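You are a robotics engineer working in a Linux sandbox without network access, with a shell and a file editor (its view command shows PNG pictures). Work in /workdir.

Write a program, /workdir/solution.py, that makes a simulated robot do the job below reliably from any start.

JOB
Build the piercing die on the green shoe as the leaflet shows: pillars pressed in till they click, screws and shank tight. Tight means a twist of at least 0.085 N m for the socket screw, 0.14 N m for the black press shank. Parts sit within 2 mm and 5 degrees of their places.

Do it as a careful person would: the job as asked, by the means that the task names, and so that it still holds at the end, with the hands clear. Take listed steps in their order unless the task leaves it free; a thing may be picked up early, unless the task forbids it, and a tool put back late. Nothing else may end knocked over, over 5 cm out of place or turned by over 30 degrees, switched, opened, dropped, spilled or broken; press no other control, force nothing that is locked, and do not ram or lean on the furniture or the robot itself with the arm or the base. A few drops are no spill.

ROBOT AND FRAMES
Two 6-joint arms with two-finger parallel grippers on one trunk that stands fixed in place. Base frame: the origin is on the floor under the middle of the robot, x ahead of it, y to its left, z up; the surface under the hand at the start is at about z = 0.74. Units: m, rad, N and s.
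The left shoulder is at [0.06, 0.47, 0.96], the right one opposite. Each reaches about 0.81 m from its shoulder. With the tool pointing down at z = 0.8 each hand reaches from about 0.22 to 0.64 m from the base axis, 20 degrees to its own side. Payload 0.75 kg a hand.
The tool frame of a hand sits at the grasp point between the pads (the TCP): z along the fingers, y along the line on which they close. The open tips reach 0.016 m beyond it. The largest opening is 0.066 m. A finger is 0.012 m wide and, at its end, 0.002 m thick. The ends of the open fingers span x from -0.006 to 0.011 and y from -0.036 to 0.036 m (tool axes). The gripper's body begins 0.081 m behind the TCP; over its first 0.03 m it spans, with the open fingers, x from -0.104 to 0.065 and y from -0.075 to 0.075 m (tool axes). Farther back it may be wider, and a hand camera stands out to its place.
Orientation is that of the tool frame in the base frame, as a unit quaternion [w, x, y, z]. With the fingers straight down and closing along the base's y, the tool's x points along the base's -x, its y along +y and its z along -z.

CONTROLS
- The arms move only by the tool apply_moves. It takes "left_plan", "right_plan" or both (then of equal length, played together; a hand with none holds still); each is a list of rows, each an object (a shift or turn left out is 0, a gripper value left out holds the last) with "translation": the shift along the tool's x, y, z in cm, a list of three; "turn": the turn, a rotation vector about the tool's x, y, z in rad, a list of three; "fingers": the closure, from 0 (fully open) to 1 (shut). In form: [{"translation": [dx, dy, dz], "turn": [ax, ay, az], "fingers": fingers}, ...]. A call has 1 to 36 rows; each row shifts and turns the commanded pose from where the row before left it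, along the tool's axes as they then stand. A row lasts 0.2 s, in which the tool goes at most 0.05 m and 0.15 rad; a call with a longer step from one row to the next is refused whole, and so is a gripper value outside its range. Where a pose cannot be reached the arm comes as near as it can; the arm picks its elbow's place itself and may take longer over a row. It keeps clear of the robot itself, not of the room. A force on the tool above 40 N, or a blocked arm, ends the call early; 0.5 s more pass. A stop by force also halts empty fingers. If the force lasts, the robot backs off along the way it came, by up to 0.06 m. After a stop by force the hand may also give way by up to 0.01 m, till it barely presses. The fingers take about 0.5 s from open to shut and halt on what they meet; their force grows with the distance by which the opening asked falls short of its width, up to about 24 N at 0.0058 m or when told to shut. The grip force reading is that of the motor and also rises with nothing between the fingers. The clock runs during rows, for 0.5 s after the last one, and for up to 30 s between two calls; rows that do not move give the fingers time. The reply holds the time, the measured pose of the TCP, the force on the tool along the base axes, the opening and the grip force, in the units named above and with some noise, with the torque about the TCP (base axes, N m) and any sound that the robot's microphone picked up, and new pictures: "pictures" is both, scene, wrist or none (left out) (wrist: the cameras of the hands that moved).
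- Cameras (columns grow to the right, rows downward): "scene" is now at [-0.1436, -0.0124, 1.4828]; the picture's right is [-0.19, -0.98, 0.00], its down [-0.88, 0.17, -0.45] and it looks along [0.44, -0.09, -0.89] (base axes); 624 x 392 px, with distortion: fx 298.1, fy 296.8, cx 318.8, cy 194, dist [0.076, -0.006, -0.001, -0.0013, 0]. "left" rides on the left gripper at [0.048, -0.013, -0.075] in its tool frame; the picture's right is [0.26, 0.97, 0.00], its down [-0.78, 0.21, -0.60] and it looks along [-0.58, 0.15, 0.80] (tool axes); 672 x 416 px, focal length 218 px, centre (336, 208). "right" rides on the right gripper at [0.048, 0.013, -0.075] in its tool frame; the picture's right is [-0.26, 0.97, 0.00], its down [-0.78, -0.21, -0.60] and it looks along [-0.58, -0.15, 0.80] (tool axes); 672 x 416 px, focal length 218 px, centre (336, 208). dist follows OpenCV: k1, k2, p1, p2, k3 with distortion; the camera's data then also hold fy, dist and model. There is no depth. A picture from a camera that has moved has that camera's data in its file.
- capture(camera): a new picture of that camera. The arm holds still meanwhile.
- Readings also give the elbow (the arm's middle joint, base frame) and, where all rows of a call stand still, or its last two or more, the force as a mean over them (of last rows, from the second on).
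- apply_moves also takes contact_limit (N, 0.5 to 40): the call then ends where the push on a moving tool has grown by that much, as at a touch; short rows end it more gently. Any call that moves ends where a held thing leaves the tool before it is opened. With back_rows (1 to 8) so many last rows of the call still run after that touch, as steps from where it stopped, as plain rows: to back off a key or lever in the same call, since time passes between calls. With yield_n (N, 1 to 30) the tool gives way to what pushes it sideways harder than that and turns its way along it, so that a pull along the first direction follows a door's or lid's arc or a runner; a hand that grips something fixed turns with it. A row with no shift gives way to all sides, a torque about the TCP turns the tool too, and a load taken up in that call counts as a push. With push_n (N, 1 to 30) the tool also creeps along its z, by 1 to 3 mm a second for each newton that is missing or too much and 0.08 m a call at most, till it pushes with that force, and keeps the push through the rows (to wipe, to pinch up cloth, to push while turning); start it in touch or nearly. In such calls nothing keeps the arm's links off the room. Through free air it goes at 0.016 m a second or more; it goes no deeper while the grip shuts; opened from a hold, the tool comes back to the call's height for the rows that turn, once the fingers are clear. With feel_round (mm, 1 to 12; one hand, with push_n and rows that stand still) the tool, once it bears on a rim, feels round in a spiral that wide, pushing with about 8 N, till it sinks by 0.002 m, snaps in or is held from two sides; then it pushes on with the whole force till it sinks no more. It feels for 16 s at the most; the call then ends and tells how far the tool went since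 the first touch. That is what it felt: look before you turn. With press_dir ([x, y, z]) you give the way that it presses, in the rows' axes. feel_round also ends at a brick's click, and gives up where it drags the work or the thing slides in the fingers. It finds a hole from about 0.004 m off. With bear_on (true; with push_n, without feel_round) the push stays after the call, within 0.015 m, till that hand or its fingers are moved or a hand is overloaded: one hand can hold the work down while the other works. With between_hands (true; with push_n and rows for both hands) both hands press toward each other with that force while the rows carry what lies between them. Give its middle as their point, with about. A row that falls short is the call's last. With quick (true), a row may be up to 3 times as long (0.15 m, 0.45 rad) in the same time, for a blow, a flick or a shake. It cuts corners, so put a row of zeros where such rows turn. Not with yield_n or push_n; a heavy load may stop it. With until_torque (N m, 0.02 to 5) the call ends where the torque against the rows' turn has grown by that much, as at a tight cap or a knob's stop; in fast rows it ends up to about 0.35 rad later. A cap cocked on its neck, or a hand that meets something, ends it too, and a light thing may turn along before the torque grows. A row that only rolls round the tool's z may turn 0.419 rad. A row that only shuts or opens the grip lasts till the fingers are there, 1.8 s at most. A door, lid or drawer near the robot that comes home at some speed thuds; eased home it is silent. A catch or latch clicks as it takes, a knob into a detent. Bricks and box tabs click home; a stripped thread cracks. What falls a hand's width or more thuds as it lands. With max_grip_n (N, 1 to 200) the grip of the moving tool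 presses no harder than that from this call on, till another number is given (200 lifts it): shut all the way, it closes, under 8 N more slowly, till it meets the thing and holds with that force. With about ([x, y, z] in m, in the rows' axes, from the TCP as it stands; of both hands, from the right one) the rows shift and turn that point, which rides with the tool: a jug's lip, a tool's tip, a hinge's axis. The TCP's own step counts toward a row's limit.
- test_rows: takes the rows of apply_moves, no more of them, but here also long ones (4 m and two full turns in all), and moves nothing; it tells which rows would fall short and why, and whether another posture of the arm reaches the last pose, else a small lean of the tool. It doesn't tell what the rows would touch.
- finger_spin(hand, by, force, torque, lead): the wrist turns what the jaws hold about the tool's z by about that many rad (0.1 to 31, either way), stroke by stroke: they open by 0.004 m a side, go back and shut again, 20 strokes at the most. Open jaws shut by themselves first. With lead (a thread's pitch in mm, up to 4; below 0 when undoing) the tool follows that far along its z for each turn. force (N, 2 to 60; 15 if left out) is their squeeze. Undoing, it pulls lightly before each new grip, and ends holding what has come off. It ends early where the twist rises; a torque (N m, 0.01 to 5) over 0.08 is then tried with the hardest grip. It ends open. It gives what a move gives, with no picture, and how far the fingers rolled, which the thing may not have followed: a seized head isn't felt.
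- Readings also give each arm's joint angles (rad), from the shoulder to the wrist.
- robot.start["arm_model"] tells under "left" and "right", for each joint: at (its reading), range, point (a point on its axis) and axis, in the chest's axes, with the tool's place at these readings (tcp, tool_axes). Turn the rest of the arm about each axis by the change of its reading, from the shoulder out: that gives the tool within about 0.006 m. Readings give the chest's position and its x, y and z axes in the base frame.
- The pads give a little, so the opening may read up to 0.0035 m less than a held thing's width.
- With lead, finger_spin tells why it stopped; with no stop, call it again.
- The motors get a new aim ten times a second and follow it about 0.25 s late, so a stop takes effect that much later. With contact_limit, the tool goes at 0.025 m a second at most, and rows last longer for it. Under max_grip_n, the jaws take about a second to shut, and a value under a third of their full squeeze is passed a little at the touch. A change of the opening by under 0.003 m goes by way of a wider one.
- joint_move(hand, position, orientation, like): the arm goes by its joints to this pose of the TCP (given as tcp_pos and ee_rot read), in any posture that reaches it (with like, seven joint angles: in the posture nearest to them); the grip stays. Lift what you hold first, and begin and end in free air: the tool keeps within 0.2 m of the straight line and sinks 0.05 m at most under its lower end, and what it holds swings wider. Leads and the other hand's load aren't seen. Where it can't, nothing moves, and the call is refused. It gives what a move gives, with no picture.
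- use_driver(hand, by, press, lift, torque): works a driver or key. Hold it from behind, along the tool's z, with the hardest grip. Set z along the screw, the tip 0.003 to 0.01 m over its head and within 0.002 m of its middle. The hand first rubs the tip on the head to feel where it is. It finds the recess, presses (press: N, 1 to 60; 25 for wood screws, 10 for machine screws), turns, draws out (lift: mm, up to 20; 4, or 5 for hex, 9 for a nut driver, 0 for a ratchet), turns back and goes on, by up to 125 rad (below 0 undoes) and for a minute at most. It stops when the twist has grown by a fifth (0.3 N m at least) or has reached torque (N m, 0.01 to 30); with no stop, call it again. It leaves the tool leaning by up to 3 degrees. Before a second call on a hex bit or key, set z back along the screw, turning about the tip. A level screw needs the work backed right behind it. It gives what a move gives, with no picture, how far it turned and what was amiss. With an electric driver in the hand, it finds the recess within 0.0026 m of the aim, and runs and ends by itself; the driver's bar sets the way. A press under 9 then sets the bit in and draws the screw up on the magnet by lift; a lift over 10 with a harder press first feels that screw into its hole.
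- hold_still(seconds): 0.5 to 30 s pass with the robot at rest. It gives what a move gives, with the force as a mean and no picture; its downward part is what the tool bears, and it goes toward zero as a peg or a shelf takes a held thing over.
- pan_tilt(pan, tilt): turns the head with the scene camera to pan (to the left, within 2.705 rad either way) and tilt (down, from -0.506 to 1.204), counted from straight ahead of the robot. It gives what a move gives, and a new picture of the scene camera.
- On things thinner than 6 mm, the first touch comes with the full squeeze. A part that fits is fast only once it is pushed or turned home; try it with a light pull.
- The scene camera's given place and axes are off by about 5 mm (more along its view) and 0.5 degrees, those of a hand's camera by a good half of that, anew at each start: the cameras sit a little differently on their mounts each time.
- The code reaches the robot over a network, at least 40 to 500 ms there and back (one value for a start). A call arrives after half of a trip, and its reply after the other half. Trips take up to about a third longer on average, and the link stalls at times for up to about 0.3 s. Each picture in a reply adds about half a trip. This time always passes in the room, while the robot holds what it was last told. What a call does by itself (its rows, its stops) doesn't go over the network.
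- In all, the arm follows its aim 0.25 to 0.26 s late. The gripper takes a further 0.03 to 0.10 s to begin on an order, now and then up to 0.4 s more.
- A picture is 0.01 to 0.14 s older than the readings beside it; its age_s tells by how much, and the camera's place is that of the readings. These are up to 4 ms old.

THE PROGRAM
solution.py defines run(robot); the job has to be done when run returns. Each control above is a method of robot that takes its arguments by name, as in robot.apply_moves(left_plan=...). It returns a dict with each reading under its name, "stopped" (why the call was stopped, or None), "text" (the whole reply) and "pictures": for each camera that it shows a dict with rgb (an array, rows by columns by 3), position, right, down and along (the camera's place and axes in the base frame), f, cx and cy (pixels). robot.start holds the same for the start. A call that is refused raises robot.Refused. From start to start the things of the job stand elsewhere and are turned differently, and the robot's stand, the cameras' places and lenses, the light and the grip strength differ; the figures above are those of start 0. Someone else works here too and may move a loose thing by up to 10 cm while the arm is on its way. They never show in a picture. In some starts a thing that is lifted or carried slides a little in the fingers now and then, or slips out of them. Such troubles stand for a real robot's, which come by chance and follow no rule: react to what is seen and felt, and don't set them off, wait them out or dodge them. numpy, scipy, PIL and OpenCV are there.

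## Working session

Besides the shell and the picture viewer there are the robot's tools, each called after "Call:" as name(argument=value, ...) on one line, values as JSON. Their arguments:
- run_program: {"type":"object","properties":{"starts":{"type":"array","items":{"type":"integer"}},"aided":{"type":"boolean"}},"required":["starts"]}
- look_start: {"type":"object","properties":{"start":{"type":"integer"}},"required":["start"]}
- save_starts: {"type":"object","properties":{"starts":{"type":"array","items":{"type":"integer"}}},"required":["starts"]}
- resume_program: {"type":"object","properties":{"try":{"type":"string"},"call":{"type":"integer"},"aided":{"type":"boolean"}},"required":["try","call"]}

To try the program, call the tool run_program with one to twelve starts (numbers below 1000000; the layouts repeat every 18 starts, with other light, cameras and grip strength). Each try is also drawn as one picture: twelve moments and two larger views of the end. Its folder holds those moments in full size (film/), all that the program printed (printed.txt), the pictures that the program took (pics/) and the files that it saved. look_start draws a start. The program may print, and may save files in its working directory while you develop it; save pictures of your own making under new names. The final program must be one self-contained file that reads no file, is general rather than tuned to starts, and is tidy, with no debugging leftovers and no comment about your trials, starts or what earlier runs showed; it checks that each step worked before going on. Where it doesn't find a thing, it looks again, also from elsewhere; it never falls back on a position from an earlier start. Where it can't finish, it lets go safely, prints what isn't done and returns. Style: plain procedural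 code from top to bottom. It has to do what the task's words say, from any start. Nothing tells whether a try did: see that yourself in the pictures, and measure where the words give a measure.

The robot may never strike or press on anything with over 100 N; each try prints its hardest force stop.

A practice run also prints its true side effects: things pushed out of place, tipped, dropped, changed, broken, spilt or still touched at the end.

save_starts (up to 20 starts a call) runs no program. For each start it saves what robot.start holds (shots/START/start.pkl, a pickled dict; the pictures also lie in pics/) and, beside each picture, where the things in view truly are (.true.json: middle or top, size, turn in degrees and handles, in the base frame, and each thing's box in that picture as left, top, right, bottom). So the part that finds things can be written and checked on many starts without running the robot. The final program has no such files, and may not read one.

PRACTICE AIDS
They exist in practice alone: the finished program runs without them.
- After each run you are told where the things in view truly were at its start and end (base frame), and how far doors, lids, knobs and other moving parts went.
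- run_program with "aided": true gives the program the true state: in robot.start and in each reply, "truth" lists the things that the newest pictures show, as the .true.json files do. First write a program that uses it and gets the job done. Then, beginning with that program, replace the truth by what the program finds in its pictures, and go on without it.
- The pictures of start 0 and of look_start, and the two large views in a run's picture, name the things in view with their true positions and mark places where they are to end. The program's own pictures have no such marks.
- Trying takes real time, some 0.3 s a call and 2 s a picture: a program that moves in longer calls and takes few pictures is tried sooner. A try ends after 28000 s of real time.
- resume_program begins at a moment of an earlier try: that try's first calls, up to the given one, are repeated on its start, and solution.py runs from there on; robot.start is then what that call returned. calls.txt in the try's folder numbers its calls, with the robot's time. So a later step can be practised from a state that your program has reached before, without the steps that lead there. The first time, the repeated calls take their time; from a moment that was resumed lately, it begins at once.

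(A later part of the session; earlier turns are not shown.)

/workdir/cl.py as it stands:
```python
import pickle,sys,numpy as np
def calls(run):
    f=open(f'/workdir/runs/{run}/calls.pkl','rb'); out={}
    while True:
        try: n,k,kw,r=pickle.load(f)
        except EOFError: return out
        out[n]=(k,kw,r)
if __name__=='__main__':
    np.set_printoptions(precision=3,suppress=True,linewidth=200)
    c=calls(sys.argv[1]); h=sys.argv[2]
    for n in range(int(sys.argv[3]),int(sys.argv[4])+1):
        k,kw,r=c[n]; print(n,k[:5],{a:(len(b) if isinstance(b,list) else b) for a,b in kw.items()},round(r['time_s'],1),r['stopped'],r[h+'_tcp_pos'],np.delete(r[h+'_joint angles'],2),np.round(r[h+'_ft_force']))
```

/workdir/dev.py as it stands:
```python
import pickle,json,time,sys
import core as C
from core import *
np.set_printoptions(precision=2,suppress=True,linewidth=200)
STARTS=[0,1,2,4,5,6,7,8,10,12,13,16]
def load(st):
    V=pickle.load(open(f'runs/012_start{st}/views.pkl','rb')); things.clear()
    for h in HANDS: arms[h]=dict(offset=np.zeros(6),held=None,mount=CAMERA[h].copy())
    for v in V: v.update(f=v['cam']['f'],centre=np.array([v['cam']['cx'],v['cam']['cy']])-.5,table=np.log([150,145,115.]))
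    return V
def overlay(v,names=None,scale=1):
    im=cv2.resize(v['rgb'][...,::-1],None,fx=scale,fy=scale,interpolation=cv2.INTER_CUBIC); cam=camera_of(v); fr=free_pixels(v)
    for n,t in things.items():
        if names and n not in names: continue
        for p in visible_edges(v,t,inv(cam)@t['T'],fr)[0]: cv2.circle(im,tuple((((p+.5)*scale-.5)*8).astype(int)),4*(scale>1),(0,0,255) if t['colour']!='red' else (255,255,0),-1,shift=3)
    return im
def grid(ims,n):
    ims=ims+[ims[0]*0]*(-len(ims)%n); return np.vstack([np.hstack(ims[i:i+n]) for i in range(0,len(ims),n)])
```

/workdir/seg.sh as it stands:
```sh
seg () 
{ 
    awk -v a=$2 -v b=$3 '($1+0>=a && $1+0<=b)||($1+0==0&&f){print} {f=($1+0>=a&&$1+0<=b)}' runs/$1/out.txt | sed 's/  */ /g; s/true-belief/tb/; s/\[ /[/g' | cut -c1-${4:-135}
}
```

```bash
cd /workdir; . seg.sh; seg 031_start58 135 226 125 | grep -v "= dip" | awk 'NR<12 || /roll [0-9]|tighten|#|fit|holds/ || /roll -[01]/' | head -60; cat > t28.py <<'E'
import re,glob
for f in sorted(glob.glob('runs/031_start*/out.txt')):
    tot=None
    for l in open(f):
        if ' screw_down screw' in l: tot=0; last=-2.6; mn=9; done=False
        m=re.search(r'= roll (\S+) .* tz(\S+) o(\S+)',l)
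        if m and tot is not None and not done:
            a,tz,o=map(float,m.groups())
            if o>12: last=a; mn=10; mx=0; continue
            tot+=a-last; last=a; mn=min(mn,o)
            if o-mn>.25 or o<7.5: print(f[5:16],l[:4],'turns %.2f'%(tot/6.283),o,mn,tz); done=True
        if '= screw_down' in l and not done: print(f[5:16],l[:4],'no slip, turns %.2f'%(tot/6.283))
E
python t28.py
```

```text
 135 380 draw_out right [510.4 -319. 740.1]
 136 381 = move [241.6 168. 17.1] tilt 0.1 F[-2. -1. -8.] tz0.04 o9.0
 137 382 held screw 2 0.96 [0.7 -1.2 0.1 -0.2 -0.1 0. ] tb [-5.6 -4.2 0.3] z[0.758, 0.792] tilt 1 yaw 81.0
 137 382 set_down right [-57. 21. 21.] True
 140 388 held screw 2 0.78 0.79 0.79 [0.2 -0.1 -0.1 0.1 -0.1 -0. ] tb [-4.3 -4.6 3.6] z[0.807, 0.841] tilt 1 yaw 111.0
 140 388 fit die s0.83 n277 [-0.1 -0.2 -0.9 -0. -0.1 -0.2] tb [-4.2 -2.8 11. ] z[0.74, 0.784] tilt 0 yaw -93.0
 140 388 feed right [373.2 -15.2 761. ] 21.5
 142 391 = trim [-57.3 21.2 43.1] tilt 0.3 F[2. 3. 3.] tz0.00 o9.0
 144 396 = stir 1.5 2.5 [-56.7 22.6 39.1] tilt 0.1 F[-7. -9. 2.] tz0.02 o9.0
 146 398 = move [-57.3 22.1 28.9] tilt 0.2 F[1. 1. 4.] tz-0.03 o9.0
 147 400 = move [-57.8 22.3 21.2] tilt 0.2 F[2. 1. 4.] tz0.01 o9.0
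 151 405 fit die s0.84 n291 [0.2 -0.2 -0.9 -0. -0.1 -0. ] tb [-4. -2.6 11. ] z[0.74, 0.784] tilt 0 yaw -93.0
 151 405 fit screw 2 s0.65 n30 [-0.1 0.1 -0.7 -0.1 0.1 0. ] tb [-3.4 -2.7 0.9] z[0.761, 0.795] tilt 0 yaw 108.0
 154 413 fit die s0.72 n497 [0.4 1.3 -0.2 -0. -0.1 -0.1] tb [-4.3 -2.5 11. ] z[0.74, 0.784] tilt 0 yaw -93.0
 159 422 = roll 2.59 [-57. 20.1 45.7] tilt 0.5 F[-2. -4. 2.] tz0.02 o8.3
 166 435 = roll 2.59 [-57.8 20.2 47.7] tilt 0.7 F[-7. -10. -0.] tz0.00 o8.2
 170 444 = roll 2.58 [-57.4 20.3 45.1] tilt 0.6 F[-2. -1. 2.] tz0.01 o8.5
 172 452 = roll 2.59 [-57.3 20.4 44.3] tilt 0.5 F[1. 3. 2.] tz-0.01 o8.6
 174 460 = roll 2.59 [-56.8 20.4 43.5] tilt 0.3 F[4. 5. 2.] tz-0.01 o8.6
 176 464 tighten right screw 2 160.0
 179 468 = roll -1.79 [-56.5 21.9 43.3] tilt 0.3 F[-1. -2. 6.] tz0.11 o8.4
 180 469 = roll -1.58 [-56.2 21.8 43.3] tilt 0.1 F[-2. -3. 8.] tz0.12 o8.4
 181 470 = roll -1.38 [-56. 21.8 43.3] tilt 0.1 F[2. 3. 10.] tz0.16 o8.3
 182 470 = roll -1.17 [-55.5 21.5 43.2] tilt 0.1 F[-2. -2. 7.] tz0.12 o8.3
 183 472 = roll -0.96 [-55.3 21.3 43.2] tilt 0.2 F[-6. -8. 7.] tz0.11 o8.4
 184 472 = roll -0.75 [-55.3 21.1 43.2] tilt 0.2 F[5. 9. 12.] tz0.06 o8.8
 185 474 = roll -0.16 [-55.4 20.2 43.3] tilt 0.3 F[-4. -4. 6.] tz0.08 o8.7
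 186 475 = roll 0.43 [-56.2 19.7 43.5] tilt 0.3 F[-2. -2. 5.] tz0.03 o8.7
 187 476 = roll 1.02 [-56.6 19.1 43.4] tilt 0.4 F[-8. -10. 1.] tz0.03 o8.7
 188 477 = roll 1.61 [-57.3 19.5 43.4] tilt 0.5 F[-5. -7. 2.] tz0.07 o8.7
 189 478 = roll 2.21 [-57.8 20.1 43.4] tilt 0.4 F[4. 8. 4.] tz0.00 o8.7
 190 480 = roll 2.80 [-58. 20.9 43.5] tilt 0.5 F[5. 9. 6.] tz-0.02 o8.7
 190 480 = tighten False
 193 485 tighten right screw 2 160.0
 196 489 = roll -1.41 [-56.7 20.7 43.5] tilt 0.1 F[-1. -1. 6.] tz0.04 o8.5
 197 490 = roll -0.81 [-56.7 20.7 43.4] tilt 0.1 F[-1. -2. 5.] tz0.07 o8.6
 198 491 = roll -0.22 [-56.7 20.6 43.5] tilt 0.0 F[-12. -17. 2.] tz0.09 o8.6
 199 492 = roll -0.01 [-56.7 20.6 43.5] tilt 0.0 F[-7. -9. 4.] tz0.06 o8.6
 200 494 = roll 0.59 [-56.8 20.6 43.4] tilt 0.0 F[2. 4. 5.] tz0.02 o8.6
 201 495 = roll 1.18 [-56.8 20.6 43.4] tilt 0.1 F[2. 5. 6.] tz0.00 o8.6
 202 496 = roll 1.77 [-56.8 20.6 43.4] tilt 0.2 F[1. 2. 5.] tz0.06 o8.6
 203 497 = roll 2.36 [-56.9 20.6 43.4] tilt 0.1 F[-8. -9. 3.] tz0.06 o8.6
 204 498 = roll 2.79 [-56.9 20.7 43.4] tilt 0.1 F[4. 5. 7.] tz0.01 o8.6
 204 498 = tighten False
 207 504 tighten right screw 2 160.0
 210 507 = roll -1.42 [-56.8 20.5 43.3] tilt 0.1 F[-2. -2. 4.] tz0.04 o8.6
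 211 509 = roll -0.83 [-56.7 20.7 43.3] tilt 0.0 F[1. 3. 6.] tz0.04 o8.8
 212 510 = roll -0.24 [-56.7 20.8 43.3] tilt 0.1 F[2. 6. 5.] tz0.05 o8.8
 213 511 = roll 0.35 [-56.4 20.5 43.3] tilt 0.1 F[-10. -13. 2.] tz0.17 o8.9
 214 512 = roll 0.56 [-56.4 20.5 43.3] tilt 0.1 F[-0. -0. 7.] tz0.14 o8.8
 215 513 = roll 0.76 [-56.5 20.5 43.3] tilt 0.1 F[-1. -0. 7.] tz0.05 o8.8
 216 514 = roll 1.36 [-56.7 20.2 43.2] tilt 0.1 F[2. 3. 6.] tz0.02 o8.8
 217 515 = roll 1.94 [-58.4 19.2 43.6] tilt 0.3 F[-3. -2. 1.] tz0.06 o8.9
 218 517 = roll 2.53 [-61.6 19.8 43.4] tilt 1.0 F[-2. -1. 0.] tz0.16 o7.2
 219 518 = roll 2.74 [-62.5 21.3 43.5] tilt 1.4 F[-1. -1. 1.] tz-0.04 o6.0
 219 518 = holds NO 6.0
 219 518 = tighten False
 219 518 = holds NO 6.0
 222 523 tighten right screw 2 160.0
 223 524 = holds NO 0.0
031_start39  236 no slip, turns 3.68
031_start39  316 no slip, turns 6.13
031_start43  185 turns 6.15 9.1 8.4 0.19
031_start44  190 turns 6.18 8.8 8.5 0.04
031_start45  227 turns 6.04 8.5 8.2 0.13
031_start45  254 no slip, turns 0.15
031_start45  322 turns 6.04 8.8 8.5 0.23
031_start46  250 no slip, turns 6.16
031_start46  311 turns 6.15 8.8 8.5 0.11
031_start49  203 no slip, turns 6.03
031_start49  265 turns 6.02 9.0 8.7 0.18
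031_start50  312 turns 6.15 8.6 8.3 0.15
031_start50  343 turns 2.02 0.1 0.1 -0.09
031_start50  373 turns 0.64 0.0 0.0 -0.02
031_start58  184 turns 4.42 8.8 8.3 0.06
```

```bash
cd /workdir; . seg.sh; for s in 36 37 41 49 52; do echo "--- $s"; seg 031_start$s 30 125 150 | awk '/STATE end|STATE step/{exit} {print}' | grep -v -E "= (dip|trim|stir|move|feed)|held|feed|draw_out|^[0-9 ]+ (screw|spring|shank|rack|block|leaflet)" | cut -c1-130 | tail -22; done; python cl.py 031_start36 right 78 90
```

```text
--- 36
 30 116 pick_up spring 1 left c0.0 lean -5 spare
 33 157 fit spring 1 s0.96 n98 [0.5 -0. -0.6 0. -0.1 0. ] tb [4.5 0.1 0.7] z[0.74, 0.786] tilt 0 yaw 1.0
 33 157 = settle 1.5
 40 167 set_down left [440. 449.8 740. ] False
 51 186 fit spring 1 s0.93 n97 [-0.8 -0.8 -0.6 0.1 -0.5 0. ] tb [3. 1.1 0.6] z[0.74, 0.786] tilt 0 yaw 62.0
 51 186 bring spring 2
 51 186 pick_up spring 2 right c0.0 lean 0 spare
 56 211 fit spring 2 s0.95 n102 [-0.1 0. -0.6 -0.1 -0.1 0. ] tb [5.1 -0.2 0.5] z[0.74, 0.786] tilt 0 yaw 70.0
 63 221 set_down right [530. -460.2 740. ] False
 74 243 fit spring 2 s0.94 n103 [1.8 0.1 0.3 0. 0. 0. ] tb [6.2 1.2 -0.3] z[0.74, 0.786] tilt 0 yaw 23.0
 77 254 fit die s0.86 n390 [0.5 -0.5 -0. 0. -0.1 -0.2] tb [5.4 0.2 11. ] z[0.74, 0.784] tilt 0 yaw -90.0
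 83 267 fit die s0.78 n305 [-0.5 0.1 0.4 0.1 -0. 0.2] tb [4.9 0.7 11. ] z[0.74, 0.784] tilt 0 yaw -90.0
 84 270 # apply_moves stopped in row 7 (right hand): the force on the tool passed its limit at 40 N (the readings are from after t
 84 270 = settle 41.1
 85 271 slide_die [-0.1 0. 0. ] 0
 94 288 fit die s0.71 n350 [14.4 3. -0.1 -0. -0. 2.5] tb [19.6 3.5 11. ] z[0.74, 0.784] tilt 0 yaw -87.0
 94 288 fit die s0.87 n366 [0.3 0.1 0.1 0.1 0. 0.3] tb [5.2 0.5 11. ] z[0.74, 0.784] tilt 0 yaw -87.0
 97 293 fit die s0.85 n377 [0.5 -0. -0.3 0. -0.1 -0.4] tb [4.8 0.5 11. ] z[0.74, 0.784] tilt 0 yaw -87.0
 102 303 fit die s0.79 n307 [-0.8 0.1 0.2 0. 0. 0.1] tb [4.3 0.5 11. ] z[0.74, 0.784] tilt 0 yaw -87.0
 105 309 slide_die [-0.1 -0. 0. ] 0
 113 327 REFUSED joint_move it found no way there; nothing moved
Stopped: it found no way there; nothing moved. Not done: die plate, stripper, screw, screw, pillar, pillar, spring, spring, punch 
--- 37
 30 122 == STATE mapped
 30 122 shoe [495. 1. 751.] 
 30 122 draw_near
 30 122 bring spring 1
 30 122 pick_up spring 1 left c0.0 lean 0 spare
 33 162 fit spring 1 s0.94 n101 [0.7 -0.6 -0.5 -0. -0.1 0. ] tb [2.2 -0.5 0.6] z[0.74, 0.786] tilt 0 yaw 152.0
 38 170 = settle 2.0
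 41 174 set_down left [430. 450.5 740. ] False
 52 194 fit spring 1 s0.93 n102 [-1.1 -1.1 -0.7 -0. -0.3 0. ] tb [2.3 -0.4 0.7] z[0.74, 0.786] tilt 0 yaw -157.0
 52 194 bring screw 1
 52 194 pick_up screw 1 right c0.0 lean 0 spare
 57 218 fit screw 1 s0.89 n50 [-0.3 -0.3 -0. -0.1 -0. 0. ] tb [3.8 -0. -0. ] z[0.74, 0.774] tilt 0 yaw -177.0
 65 230 set_down right [440. -459.5 740. ] False
 79 260 fit screw 1 s0.88 n50 [2.2 1.3 0. -0.2 0.2 -0. ] tb [4.8 -0.9 0.1] z[0.74, 0.774] tilt 0 yaw 132.0
 82 272 fit die s0.91 n395 [0.5 0. -0. 0. -0.2 -0.2] tb [3.7 -0.5 11. ] z[0.74, 0.784] tilt 0 yaw -90.0
 87 283 fit die s0.81 n305 [-0.6 -0.1 1.4 0.1 0. 0.1] tb [3.2 -0.5 11. ] z[0.74, 0.784] tilt 0 yaw -90.0
 91 291 slide_die [-0.2 0. 0. ] 0
 100 315 REFUSED joint_move it found no way there; nothing moved
Stopped: it found no way there; nothing moved. Not done: die plate, stripper, screw, screw, pillar, pillar, spring, spring, punch 
--- 41
 30 127 == STATE mapped
 30 127 shoe [552. -56. 751.] 
 30 127 draw_near
 30 127 bring spring 2
 30 127 pick_up spring 2 right c0.0 lean 0 spare
 33 168 fit spring 2 s0.95 n101 [0.1 0.6 -0.4 -0. -0.1 0. ] tb [-1.7 3.8 0.7] z[0.74, 0.786] tilt 0 yaw -48.0
 33 168 = settle 2.5
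 37 176 = settle 1.6
 40 180 set_down right [440. -476.2 740. ] False
 51 202 fit spring 2 s0.92 n102 [-2.1 -0.2 -0.6 -0. -0.3 0. ] tb [2.2 5.3 0.6] z[0.74, 0.786] tilt 0 yaw -95.0
 54 215 fit die s0.90 n386 [-0.4 0.2 -0. 0. -0.1 -0.2] tb [-2.6 6.2 11. ] z[0.74, 0.784] tilt 0 yaw -90.0
 58 223 = settle 3.2
 62 232 fit die s0.81 n298 [-0. 0.7 0.3 -0. 0. 0.1] tb [-2.2 6.9 11. ] z[0.74, 0.784] tilt 0 yaw -90.0
 65 239 slide_die [-0.2 0. 0. ] 0
 75 269 REFUSED joint_move it found no way there; nothing moved
Stopped: it found no way there; nothing moved. Not done: die plate, stripper, screw, screw, pillar, pillar, spring, spring, punch 
--- 49
 30 121 == STATE mapped
 30 121 shoe [446. -3. 751.] 
 30 121 draw_near
 30 121 bring spring 2
 30 121 pick_up spring 2 left c0.0 lean -5 spare
 33 162 fit spring 2 s0.86 n100 [0.1 -0.1 -0.5 0. -0.2 -0. ] tb [2.5 2.2 0.6] z[0.74, 0.786] tilt 0 yaw 58.0
 33 162 = settle 2.4
 38 170 set_down left [400. 446.8 740. ] False
 49 191 fit spring 2 s0.91 n101 [2. 0.7 -0.1 0.1 -0.5 -0. ] tb [0.2 2.6 0.1] z[0.74, 0.786] tilt 0 yaw 119.0
 52 201 fit die s0.86 n373 [-0.2 0.2 0.9 0.1 -0.1 -0.3] tb [2.9 3.2 11. ] z[0.74, 0.784] tilt 0 yaw -90.0
 57 215 fit die s0.79 n300 [0.1 -0.3 0.4 -0.1 0. 0.3] tb [3.1 3. 11. ] z[0.74, 0.784] tilt 0 yaw -90.0
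 58 218 # apply_moves stopped in row 8 (right hand): the force on the tool passed its limit at 40 N (the readings are from after t
 58 218 = settle 42.5
 59 219 slide_die [-0.1 0. 0. ] 0
 68 237 fit die s0.78 n355 [14.6 3.2 0.7 0.1 -0. 3.4] tb [17.8 5.6 11. ] z[0.74, 0.784] tilt 0 yaw -86.0
 68 237 fit die s0.89 n390 [1.1 -0.1 0.4 -0. 0.2 0.3] tb [3.2 2.4 11. ] z[0.74, 0.784] tilt 0 yaw -86.0
 71 243 fit die s0.87 n367 [-0.2 0.4 0.4 -0. -0. -0.2] tb [2.1 2.5 11. ] z[0.74, 0.784] tilt 0 yaw -86.0
 76 253 fit die s0.77 n298 [-0.2 -0.7 0.7 -0.1 0.1 0.1] tb [2.3 2.1 11. ] z[0.74, 0.784] tilt 0 yaw -86.0
 80 261 slide_die [-0.1 -0. 0. ] 0
 91 284 fit die s0.82 n350 [0.5 0.8 -0.1 0. -0. -2.9] tb [3.4 2.8 11. ] z[0.74, 0.784] tilt 0 yaw -89.0
 91 284 fit die s0.90 n284 [-0.2 -1.1 0.6 -0.1 0.1 0.2] tb [2.9 1.9 11. ] z[0.74, 0.784] tilt 0 yaw -89.0
--- 52
 30 119 draw_near
 30 119 bring spring 1
 30 119 pick_up spring 1 left c0.4 lean 10 spare
 33 160 fit spring 1 s0.91 n103 [0.3 -1.2 -0.6 -0.1 -0. -0. ] tb [1.1 3.1 0.5] z[0.74, 0.786] tilt 0 yaw 99.0
 41 173 set_down left [440. 447.9 740. ] False
 52 194 fit spring 1 s0.89 n105 [-1.3 0.2 -0.6 0.2 -0. -0. ] tb [-1.8 0.9 0.6] z[0.74, 0.786] tilt 0 yaw -152.0
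 52 194 bring screw 1
 52 194 pick_up screw 1 right c0.0 lean 0 spare
 57 216 fit screw 1 s0.92 n49 [1.3 2.1 -0. -0. -0. -0. ] tb [2.8 2.3 -0.3] z[0.74, 0.774] tilt 0 yaw -105.0
 58 217 = settle 1.5
 63 225 set_down right [440. -462.1 740. ] False
 74 244 fit screw 1 s0.87 n52 [1.6 -0.2 0. -0. 0. -0. ] tb [3.4 2.3 0.1] z[0.74, 0.774] tilt 0 yaw -152.0
 74 244 bring screw 2
 74 244 pick_up screw 2 left c0.2 lean 10 spare
 79 269 fit screw 2 s0.85 n57 [0.1 -0.6 -0.1 -0. -0. -0. ] tb [1.9 3.1 -0.4] z[0.74, 0.774] tilt 0 yaw -138.0
 87 281 set_down left [480. 367.9 740. ] False
 97 300 fit screw 2 s0.84 n58 [-1.5 0.1 -0.2 0.2 -0.3 -0. ] tb [-1.4 2.1 0.3] z[0.74, 0.774] tilt 0 yaw -57.0
 100 309 fit die s0.89 n385 [0.3 -1.1 0.1 0.1 -0.2 -0.2] tb [1.7 2.1 11. ] z[0.74, 0.784] tilt 0 yaw -90.0
 106 326 fit die s0.82 n294 [-0.8 1.2 0.9 0. 0.1 0.3] tb [1.4 3.2 11. ] z[0.74, 0.784] tilt 0 yaw -90.0
 109 333 slide_die [-0.2 0. 0. ] 0
 119 361 REFUSED joint_move it found no way there; nothing moved
Stopped: it found no way there; nothing moved. Not done: die plate, stripper, screw, screw, pillar, pillar, spring, spring, punch 
78 apply {'left_plan': 12} 257.1 None [0.5407, -0.4588, 0.8318] [ 0.031  0.578  1.504 -0.021  1.031 -0.105] [-0. -1. -1.]
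79 apply {'left_plan': 3} 258.4 None [0.5407, -0.4587, 0.8319] [ 0.031  0.578  1.504 -0.021  1.031 -0.105] [-0.  0. -2.]
80 apply {'left_plan': 2} 259.6 None [0.5407, -0.4587, 0.8319] [ 0.031  0.578  1.504 -0.021  1.031 -0.105] [ 0. -0. -1.]
81 apply {'right_plan': 19} 264.2 None [0.4366, -0.0549, 0.8527] [ 0.949  0.592  1.513 -0.552  0.667  1.084] [-2. -2.  5.]
82 apply {'right_plan': 7} 266.5 None [0.4357, -0.0504, 0.827] [ 0.953  0.641  1.525 -0.599  0.6    1.147] [ 3.  3. -2.]
83 apply {'right_plan': 1, 'pictures': 'wrist'} 267.4 None [0.4357, -0.0504, 0.827] [ 0.953  0.641  1.525 -0.599  0.6    1.145] [-1. -2. -1.]
84 apply {'right_plan': 12} 269.6 stopped in row 7 (right hand): the force on the tool passed its limit at 40 N (the readings are from after the stop) (hand on the other arm); the commanded pose is now the measured one [0.4499, -0.0379, 0.8264] [ 0.944  0.679  1.47  -0.613  0.569  1.119] [6. 6. 2.]
85 apply {'right_plan': 2} 270.9 None [0.4493, -0.0383, 0.8265] [ 0.944  0.677  1.473 -0.616  0.571  1.127] [ 7. 11.  2.]
86 apply {'left_plan': 12, 'right_plan': 12} 273.9 None [0.4262, -0.0322, 0.8176] [ 0.986  0.665  1.536 -0.681  0.531  1.293] [ 6. 13. 12.]
87 apply {'left_plan': 3} 275.1 None [0.4254, -0.0323, 0.8169] [ 0.988  0.665  1.539 -0.682  0.531  1.293] [ 4. 12. 12.]
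88 apply {'left_plan': 13} 278.6 None [0.4249, -0.0409, 0.8061] [ 0.981  0.675  1.553 -0.688  0.536  1.271] [1. 1. 4.]
89 joint {'hand': 'left', 'position': 3, 'orientation': 4, 'like': 7} 279.5 None [0.4248, -0.0412, 0.8057] [ 0.981  0.675  1.553 -0.688  0.536  1.271] [1. 1. 3.]
90 apply {'right_plan': 3} 280.8 None [0.4246, -0.0422, 0.8054] [ 0.981  0.675  1.555 -0.689  0.538  1.272] [ 5.  6. -1.]
```

```bash
cd /workdir; . seg.sh; seg 031_start39 445 500 125 | head -48; cat plan18.py | head -40; cat t24.py
```

```text
 445 1024 fit die s0.82 n256 [0.2 -0.2 0.1 -0. -0. -0.3] tb [-12.1 1.6 11. ] z[0.74, 0.784] tilt 0 yaw -90.0
 445 1024 fit punch plate s0.89 n267 [0.2 0.8 0.8 -0.3 0.3 -0.3] tb [-11.5 1. -1.8] z[0.812, 0.822] tilt 0 yaw 90.0
 445 1024 = off_seat 0.8
 445 1024 == STATE step 9 punch
 445 1024 bring punch 4 [49.5 0. 34. ] 7.0
 445 1024 pick_up punch 4 left c0.1 lean 10
 451 1064 fit punch 4 s0.67 n44 [-0.4 0.2 -0.1 -0. 0. 0. ] tb [-11.4 0.9 0.1] z[0.75, 0.804] tilt 0 yaw -100.0
 451 1064 = settle 1.6
 455 1070 draw_out left [535.4 214.1 749.9]
 456 1072 = move [-175.9 185.8 35.4] tilt 0.1 F[0. -0. -8.] tz0.02 o11.4
 457 1074 = move [-176.1 185.8 57.5] tilt 0.1 F[1. 0. -8.] tz0.03 o11.4
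 458 1075 held punch 4 0.72 0.72 0.65 [0.2 -0.1 -0.1 0. -0.2 0. ] tb [-11.3 1.1 -0.1] z[0.798, 0.853] tilt 0 yaw -100.0
 458 1075 set_down left [49.5 0. 41. ] True
 461 1082 held punch 4 0.68 0.69 0.69 [0.1 -0.1 -0.2 0. -0.2 -0. ] tb [-11.5 0.9 -0.7] z[0.842, 0.896] tilt 0 yaw -134.0
 461 1082 fit die s0.77 n333 [-0.2 0.2 -0.1 0.1 -0. 0. ] tb [-12.2 1.8 11. ] z[0.74, 0.784] tilt 0 yaw -90.0
 461 1082 feed left [348.8 -10. 781. ] 41.5
 462 1084 = trim [49.7 0.6 86.3] tilt 0.1 F[1. -2. 5.] tz-0.05 o11.5
 463 1085 = dip 6.8 [47. -0.7 77.1] tilt 0.7 F[-3. 4. 3.] tz-0.06 o11.5
 464 1087 = move [47.1 -0.6 68.6] tilt 0.5 F[2. -3. 4.] tz-0.02 o11.5
 465 1088 = move [48.1 -0.4 61.4] tilt 0.2 F[2. -4. 5.] tz-0.02 o11.5
 466 1090 = move [47.6 -0.5 53.9] tilt 0.4 F[-1. -0. 4.] tz-0.01 o11.5
 467 1091 = move [47.8 -0.7 46.5] tilt 0.4 F[2. -4. 5.] tz-0.08 o11.5
 468 1092 = move [47.6 -0.5 39.4] tilt 0.4 F[-3. 5. 4.] tz0.02 o11.5
 468 1092 = feed -1.6
 472 1098 fit die s0.83 n343 [0.3 -0.3 -0.2 -0. -0. -0. ] tb [-12.1 1.5 11. ] z[0.74, 0.784] tilt 0 yaw -90.0
 472 1098 fit punch 4 s0.84 n34 [0.1 0.3 -4.2 -0.4 -0.3 0. ] tb [-12.2 1.8 1.2] z[0.778, 0.832] tilt 0 yaw -135.0
 472 1098 = off_seat 2.8
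 472 1098 pick_up punch 4 left c5.7 lean -35
 475 1120 fit punch 4 s0.60 n32 [0.5 0.9 -0. -0. 0. -0. ] tb [-12.8 0.9 1.2] z[0.778, 0.832] tilt 0 yaw -135.0
 480 1128 draw_out left [349.7 -9.1 776.8]
 481 1129 = move [48.3 0.7 61.2] tilt 0.7 F[0. -0. -7.] tz0.22 o11.4
 482 1131 = move [48.9 0.8 85.6] tilt 0.8 F[0. 0. -7.] tz0.22 o11.4
 483 1132 = move [48.6 0.8 100.2] tilt 0.5 F[1. 0. -8.] tz0.21 o11.4
 484 1133 held punch 4 0.50 0.63 0.64 [-0.6 -0.7 -0.3 -0. -0.6 0. ] tb [-12.1 2.1 1.5] z[0.842, 0.896] tilt 0 yaw -135.0
 484 1133 set_down left [49.5 0. 41. ] True
 487 1138 held punch 4 0.64 0.71 0.71 [-0.1 0.1 -0.1 0.1 -0.1 -0. ] tb [-12.6 2. 2. ] z[0.844, 0.898] tilt 0 yaw -135.0
 487 1138 fit die s0.84 n204 [-0. -0. -0. -0.1 -0. 0.1] tb [-12.4 1.8 11. ] z[0.74, 0.784] tilt 0 yaw -90.0
 487 1138 feed left [349.2 -10.3 781. ] 41.5
 489 1141 = trim [49.8 0.1 84.9] tilt 0.1 F[3. -2. 4.] tz-0.27 o11.4
 490 1142 = dip 5.4 [49.5 -0.7 78.7] tilt 0.2 F[1. 0. 3.] tz-0.13 o11.3
 491 1143 = dip 4.0 [48.7 -1.6 74.9] tilt 0.6 F[-1. 3. 4.] tz-0.23 o11.3
 492 1144 = move [47.9 -1.6 64.7] tilt 0.5 F[-2. 3. 3.] tz-0.20 o11.4
 493 1146 = move [49.1 -0.6 56.4] tilt 0.2 F[3. -2. 4.] tz-0.26 o11.4
 494 1147 = move [48.5 -1. 47.6] tilt 0.4 F[-7. 7. 4.] tz-0.03 o11.4
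 495 1149 = move [49. -0.4 38.8] tilt 0.2 F[2. -3. 5.] tz-0.26 o11.4
 495 1149 = feed -2.2
 499 1154 fit die s0.74 n438 [-0. -0. -0.2 -0.1 -0.1 -0.1] tb [-12.4 1.8 11. ] z[0.74, 0.784] tilt 0 yaw -90.0
 499 1154 fit punch 4 s0.51 n33 [0.3 0.6 -3.5 -0.4 1.1 0. ] tb [-12.5 1.3 0.5] z[0.778, 0.832] tilt 0 yaw -135.0
import json,numpy as np,cv2,pickle
LAY={}
for s in range(18):
    th={}
    for c in ('scene','left','right'):
        for t in json.load(open(f'/workdir/shots/{s}/pics/000_{c}.true.json'))['things']:
            th[(t['name'],tuple(t['centre']))]=t
    LAY[s]=list(th.values())
if __name__=='__main__':
    tiles=[]
    k=330
    def px(p): return (int(200-p[1]*k),int(290-p[0]*k))
    for s in range(18):
        im=np.full((250,400,3),255,np.uint8)
        for sh in (.47,-.47): cv2.circle(im,px((.06,sh)),int(.585*k),(200,200,200),1)
        for t in LAY[s]:
            n=t['name']; col=(0,160,0) if 'shoe' in n else (0,0,255) if 'spring' in n else (255,0,255) if 'screw' in n else (0,0,0) if 'shank' in n else (255,0,0) if 'plate' in n else (0,140,255) if 'key' in n else (130,130,130)
            a=np.radians(t['yaw']); R=np.array([[np.cos(a),-np.sin(a)],[np.sin(a),np.cos(a)]])
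            P=np.array([[-1,-1],[1,-1],[1,1],[-1,1]])*np.array(t['size'][:2])/2@R.T+t['centre'][:2]
            if t['size'][0]<.03: cv2.circle(im,px(t['centre']),max(2,int(t['size'][0]/2*k)),col,-1)
            else: cv2.polylines(im,[np.array([px(p) for p in P])],True,col,1)
        for x in (.2,.3,.4,.5,.6,.7): cv2.putText(im,str(x),(0,px((x,0))[1]+3),0,.3,(0,0,0))
        cv2.putText(im,str(s),(370,20),0,.6,(0,0,0)); cv2.rectangle(im,(0,0),(399,249),(0,0,0))
        tiles.append(im)
    tiles+= [np.full_like(im,255)]*2
    cv2.imwrite('v/plan18.png',np.vstack([np.hstack(tiles[i*4:i*4+4]) for i in range(5)]))
"""dry run of the planner on the found maps"""
from dev import *
def desc(w):
    if w['cost']==np.inf: return 'NONE'
    lean=np.arctan2(w['grasp'][0,2],-w['grasp'][2,2])/DEG; T=things[w['name']]['T']@about_z(w['spins'][0])@w['grasp']
    return '%s %s c%.1f lean %.0f'%(w['name'],w['hand'][0],w['cost'],lean)+('' if w.get('on_die') else ' -> %s%s'%(np.round(w['target'][:2,3],2),'' if w['target'][2,2]>.9 else ' lying'))
for st in [int(a) for a in sys.argv[1:]]:
    a,t,tt=pickle.load(open(f'v/found{st}.pkl','rb')); arms.update(a); things.clear(); things.update(t); table_top.update(tt); t0=time.process_time()
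    things['base']['T']=pose((-.006,0,TABLE))
    for n in things: things[n].update({k:v for k,v in KINDS[kind_of(n)].items()})
    home=things['shoe']['T']; shift=work_shift(); H=dowel_holds(shift); out=[]
    print('==',st,home[:2,3],'shift',shift[:2],[round(np.arccos(-T[2,2])/DEG) for T in H.values()],in_the_way(shift))
    try:
        for k in range(6):
            b=in_the_way(shift)
            if not b: break
            w=best_way(b[0],None); out.append(desc(w)); things[b[0]]['T']=w['target']
        move_die(pose(shift)@home)
        for kind,seat,early in STEPS:
            seat=seat_at(*seat); tg=raised(seat,early*MM); names=[n for n,t in things.items() if kind_of(n)==kind and 'seat' not in t]
            if len(names)>1:
                goal=stances(names[0],things['shoe']['T']@tg); names.sort(key=lambda n:transfer(n,stances(n,things[n]['T']),goal)['cost'])
            for k in range(3):
                w=best_way(names[0],tg); out.append(desc(w))
                if w['on_die']: break
                things[names[0]]['T']=w['target']
            join_die(names[0],seat)
        sh=(home-things['shoe']['T'])[:3,3]; out.append('push %s'%[round(np.arccos(-handhold(h,(-80*SIDE[h],-62,12),0,0,sh*[1,0,0],range(15,61,5))[2,2])/DEG) for h in HANDS])
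    except Trouble as e: out.append('TROUBLE %s'%e)
    print(' | '.join(out),'%.0fs'%(time.process_time()-t0))
```

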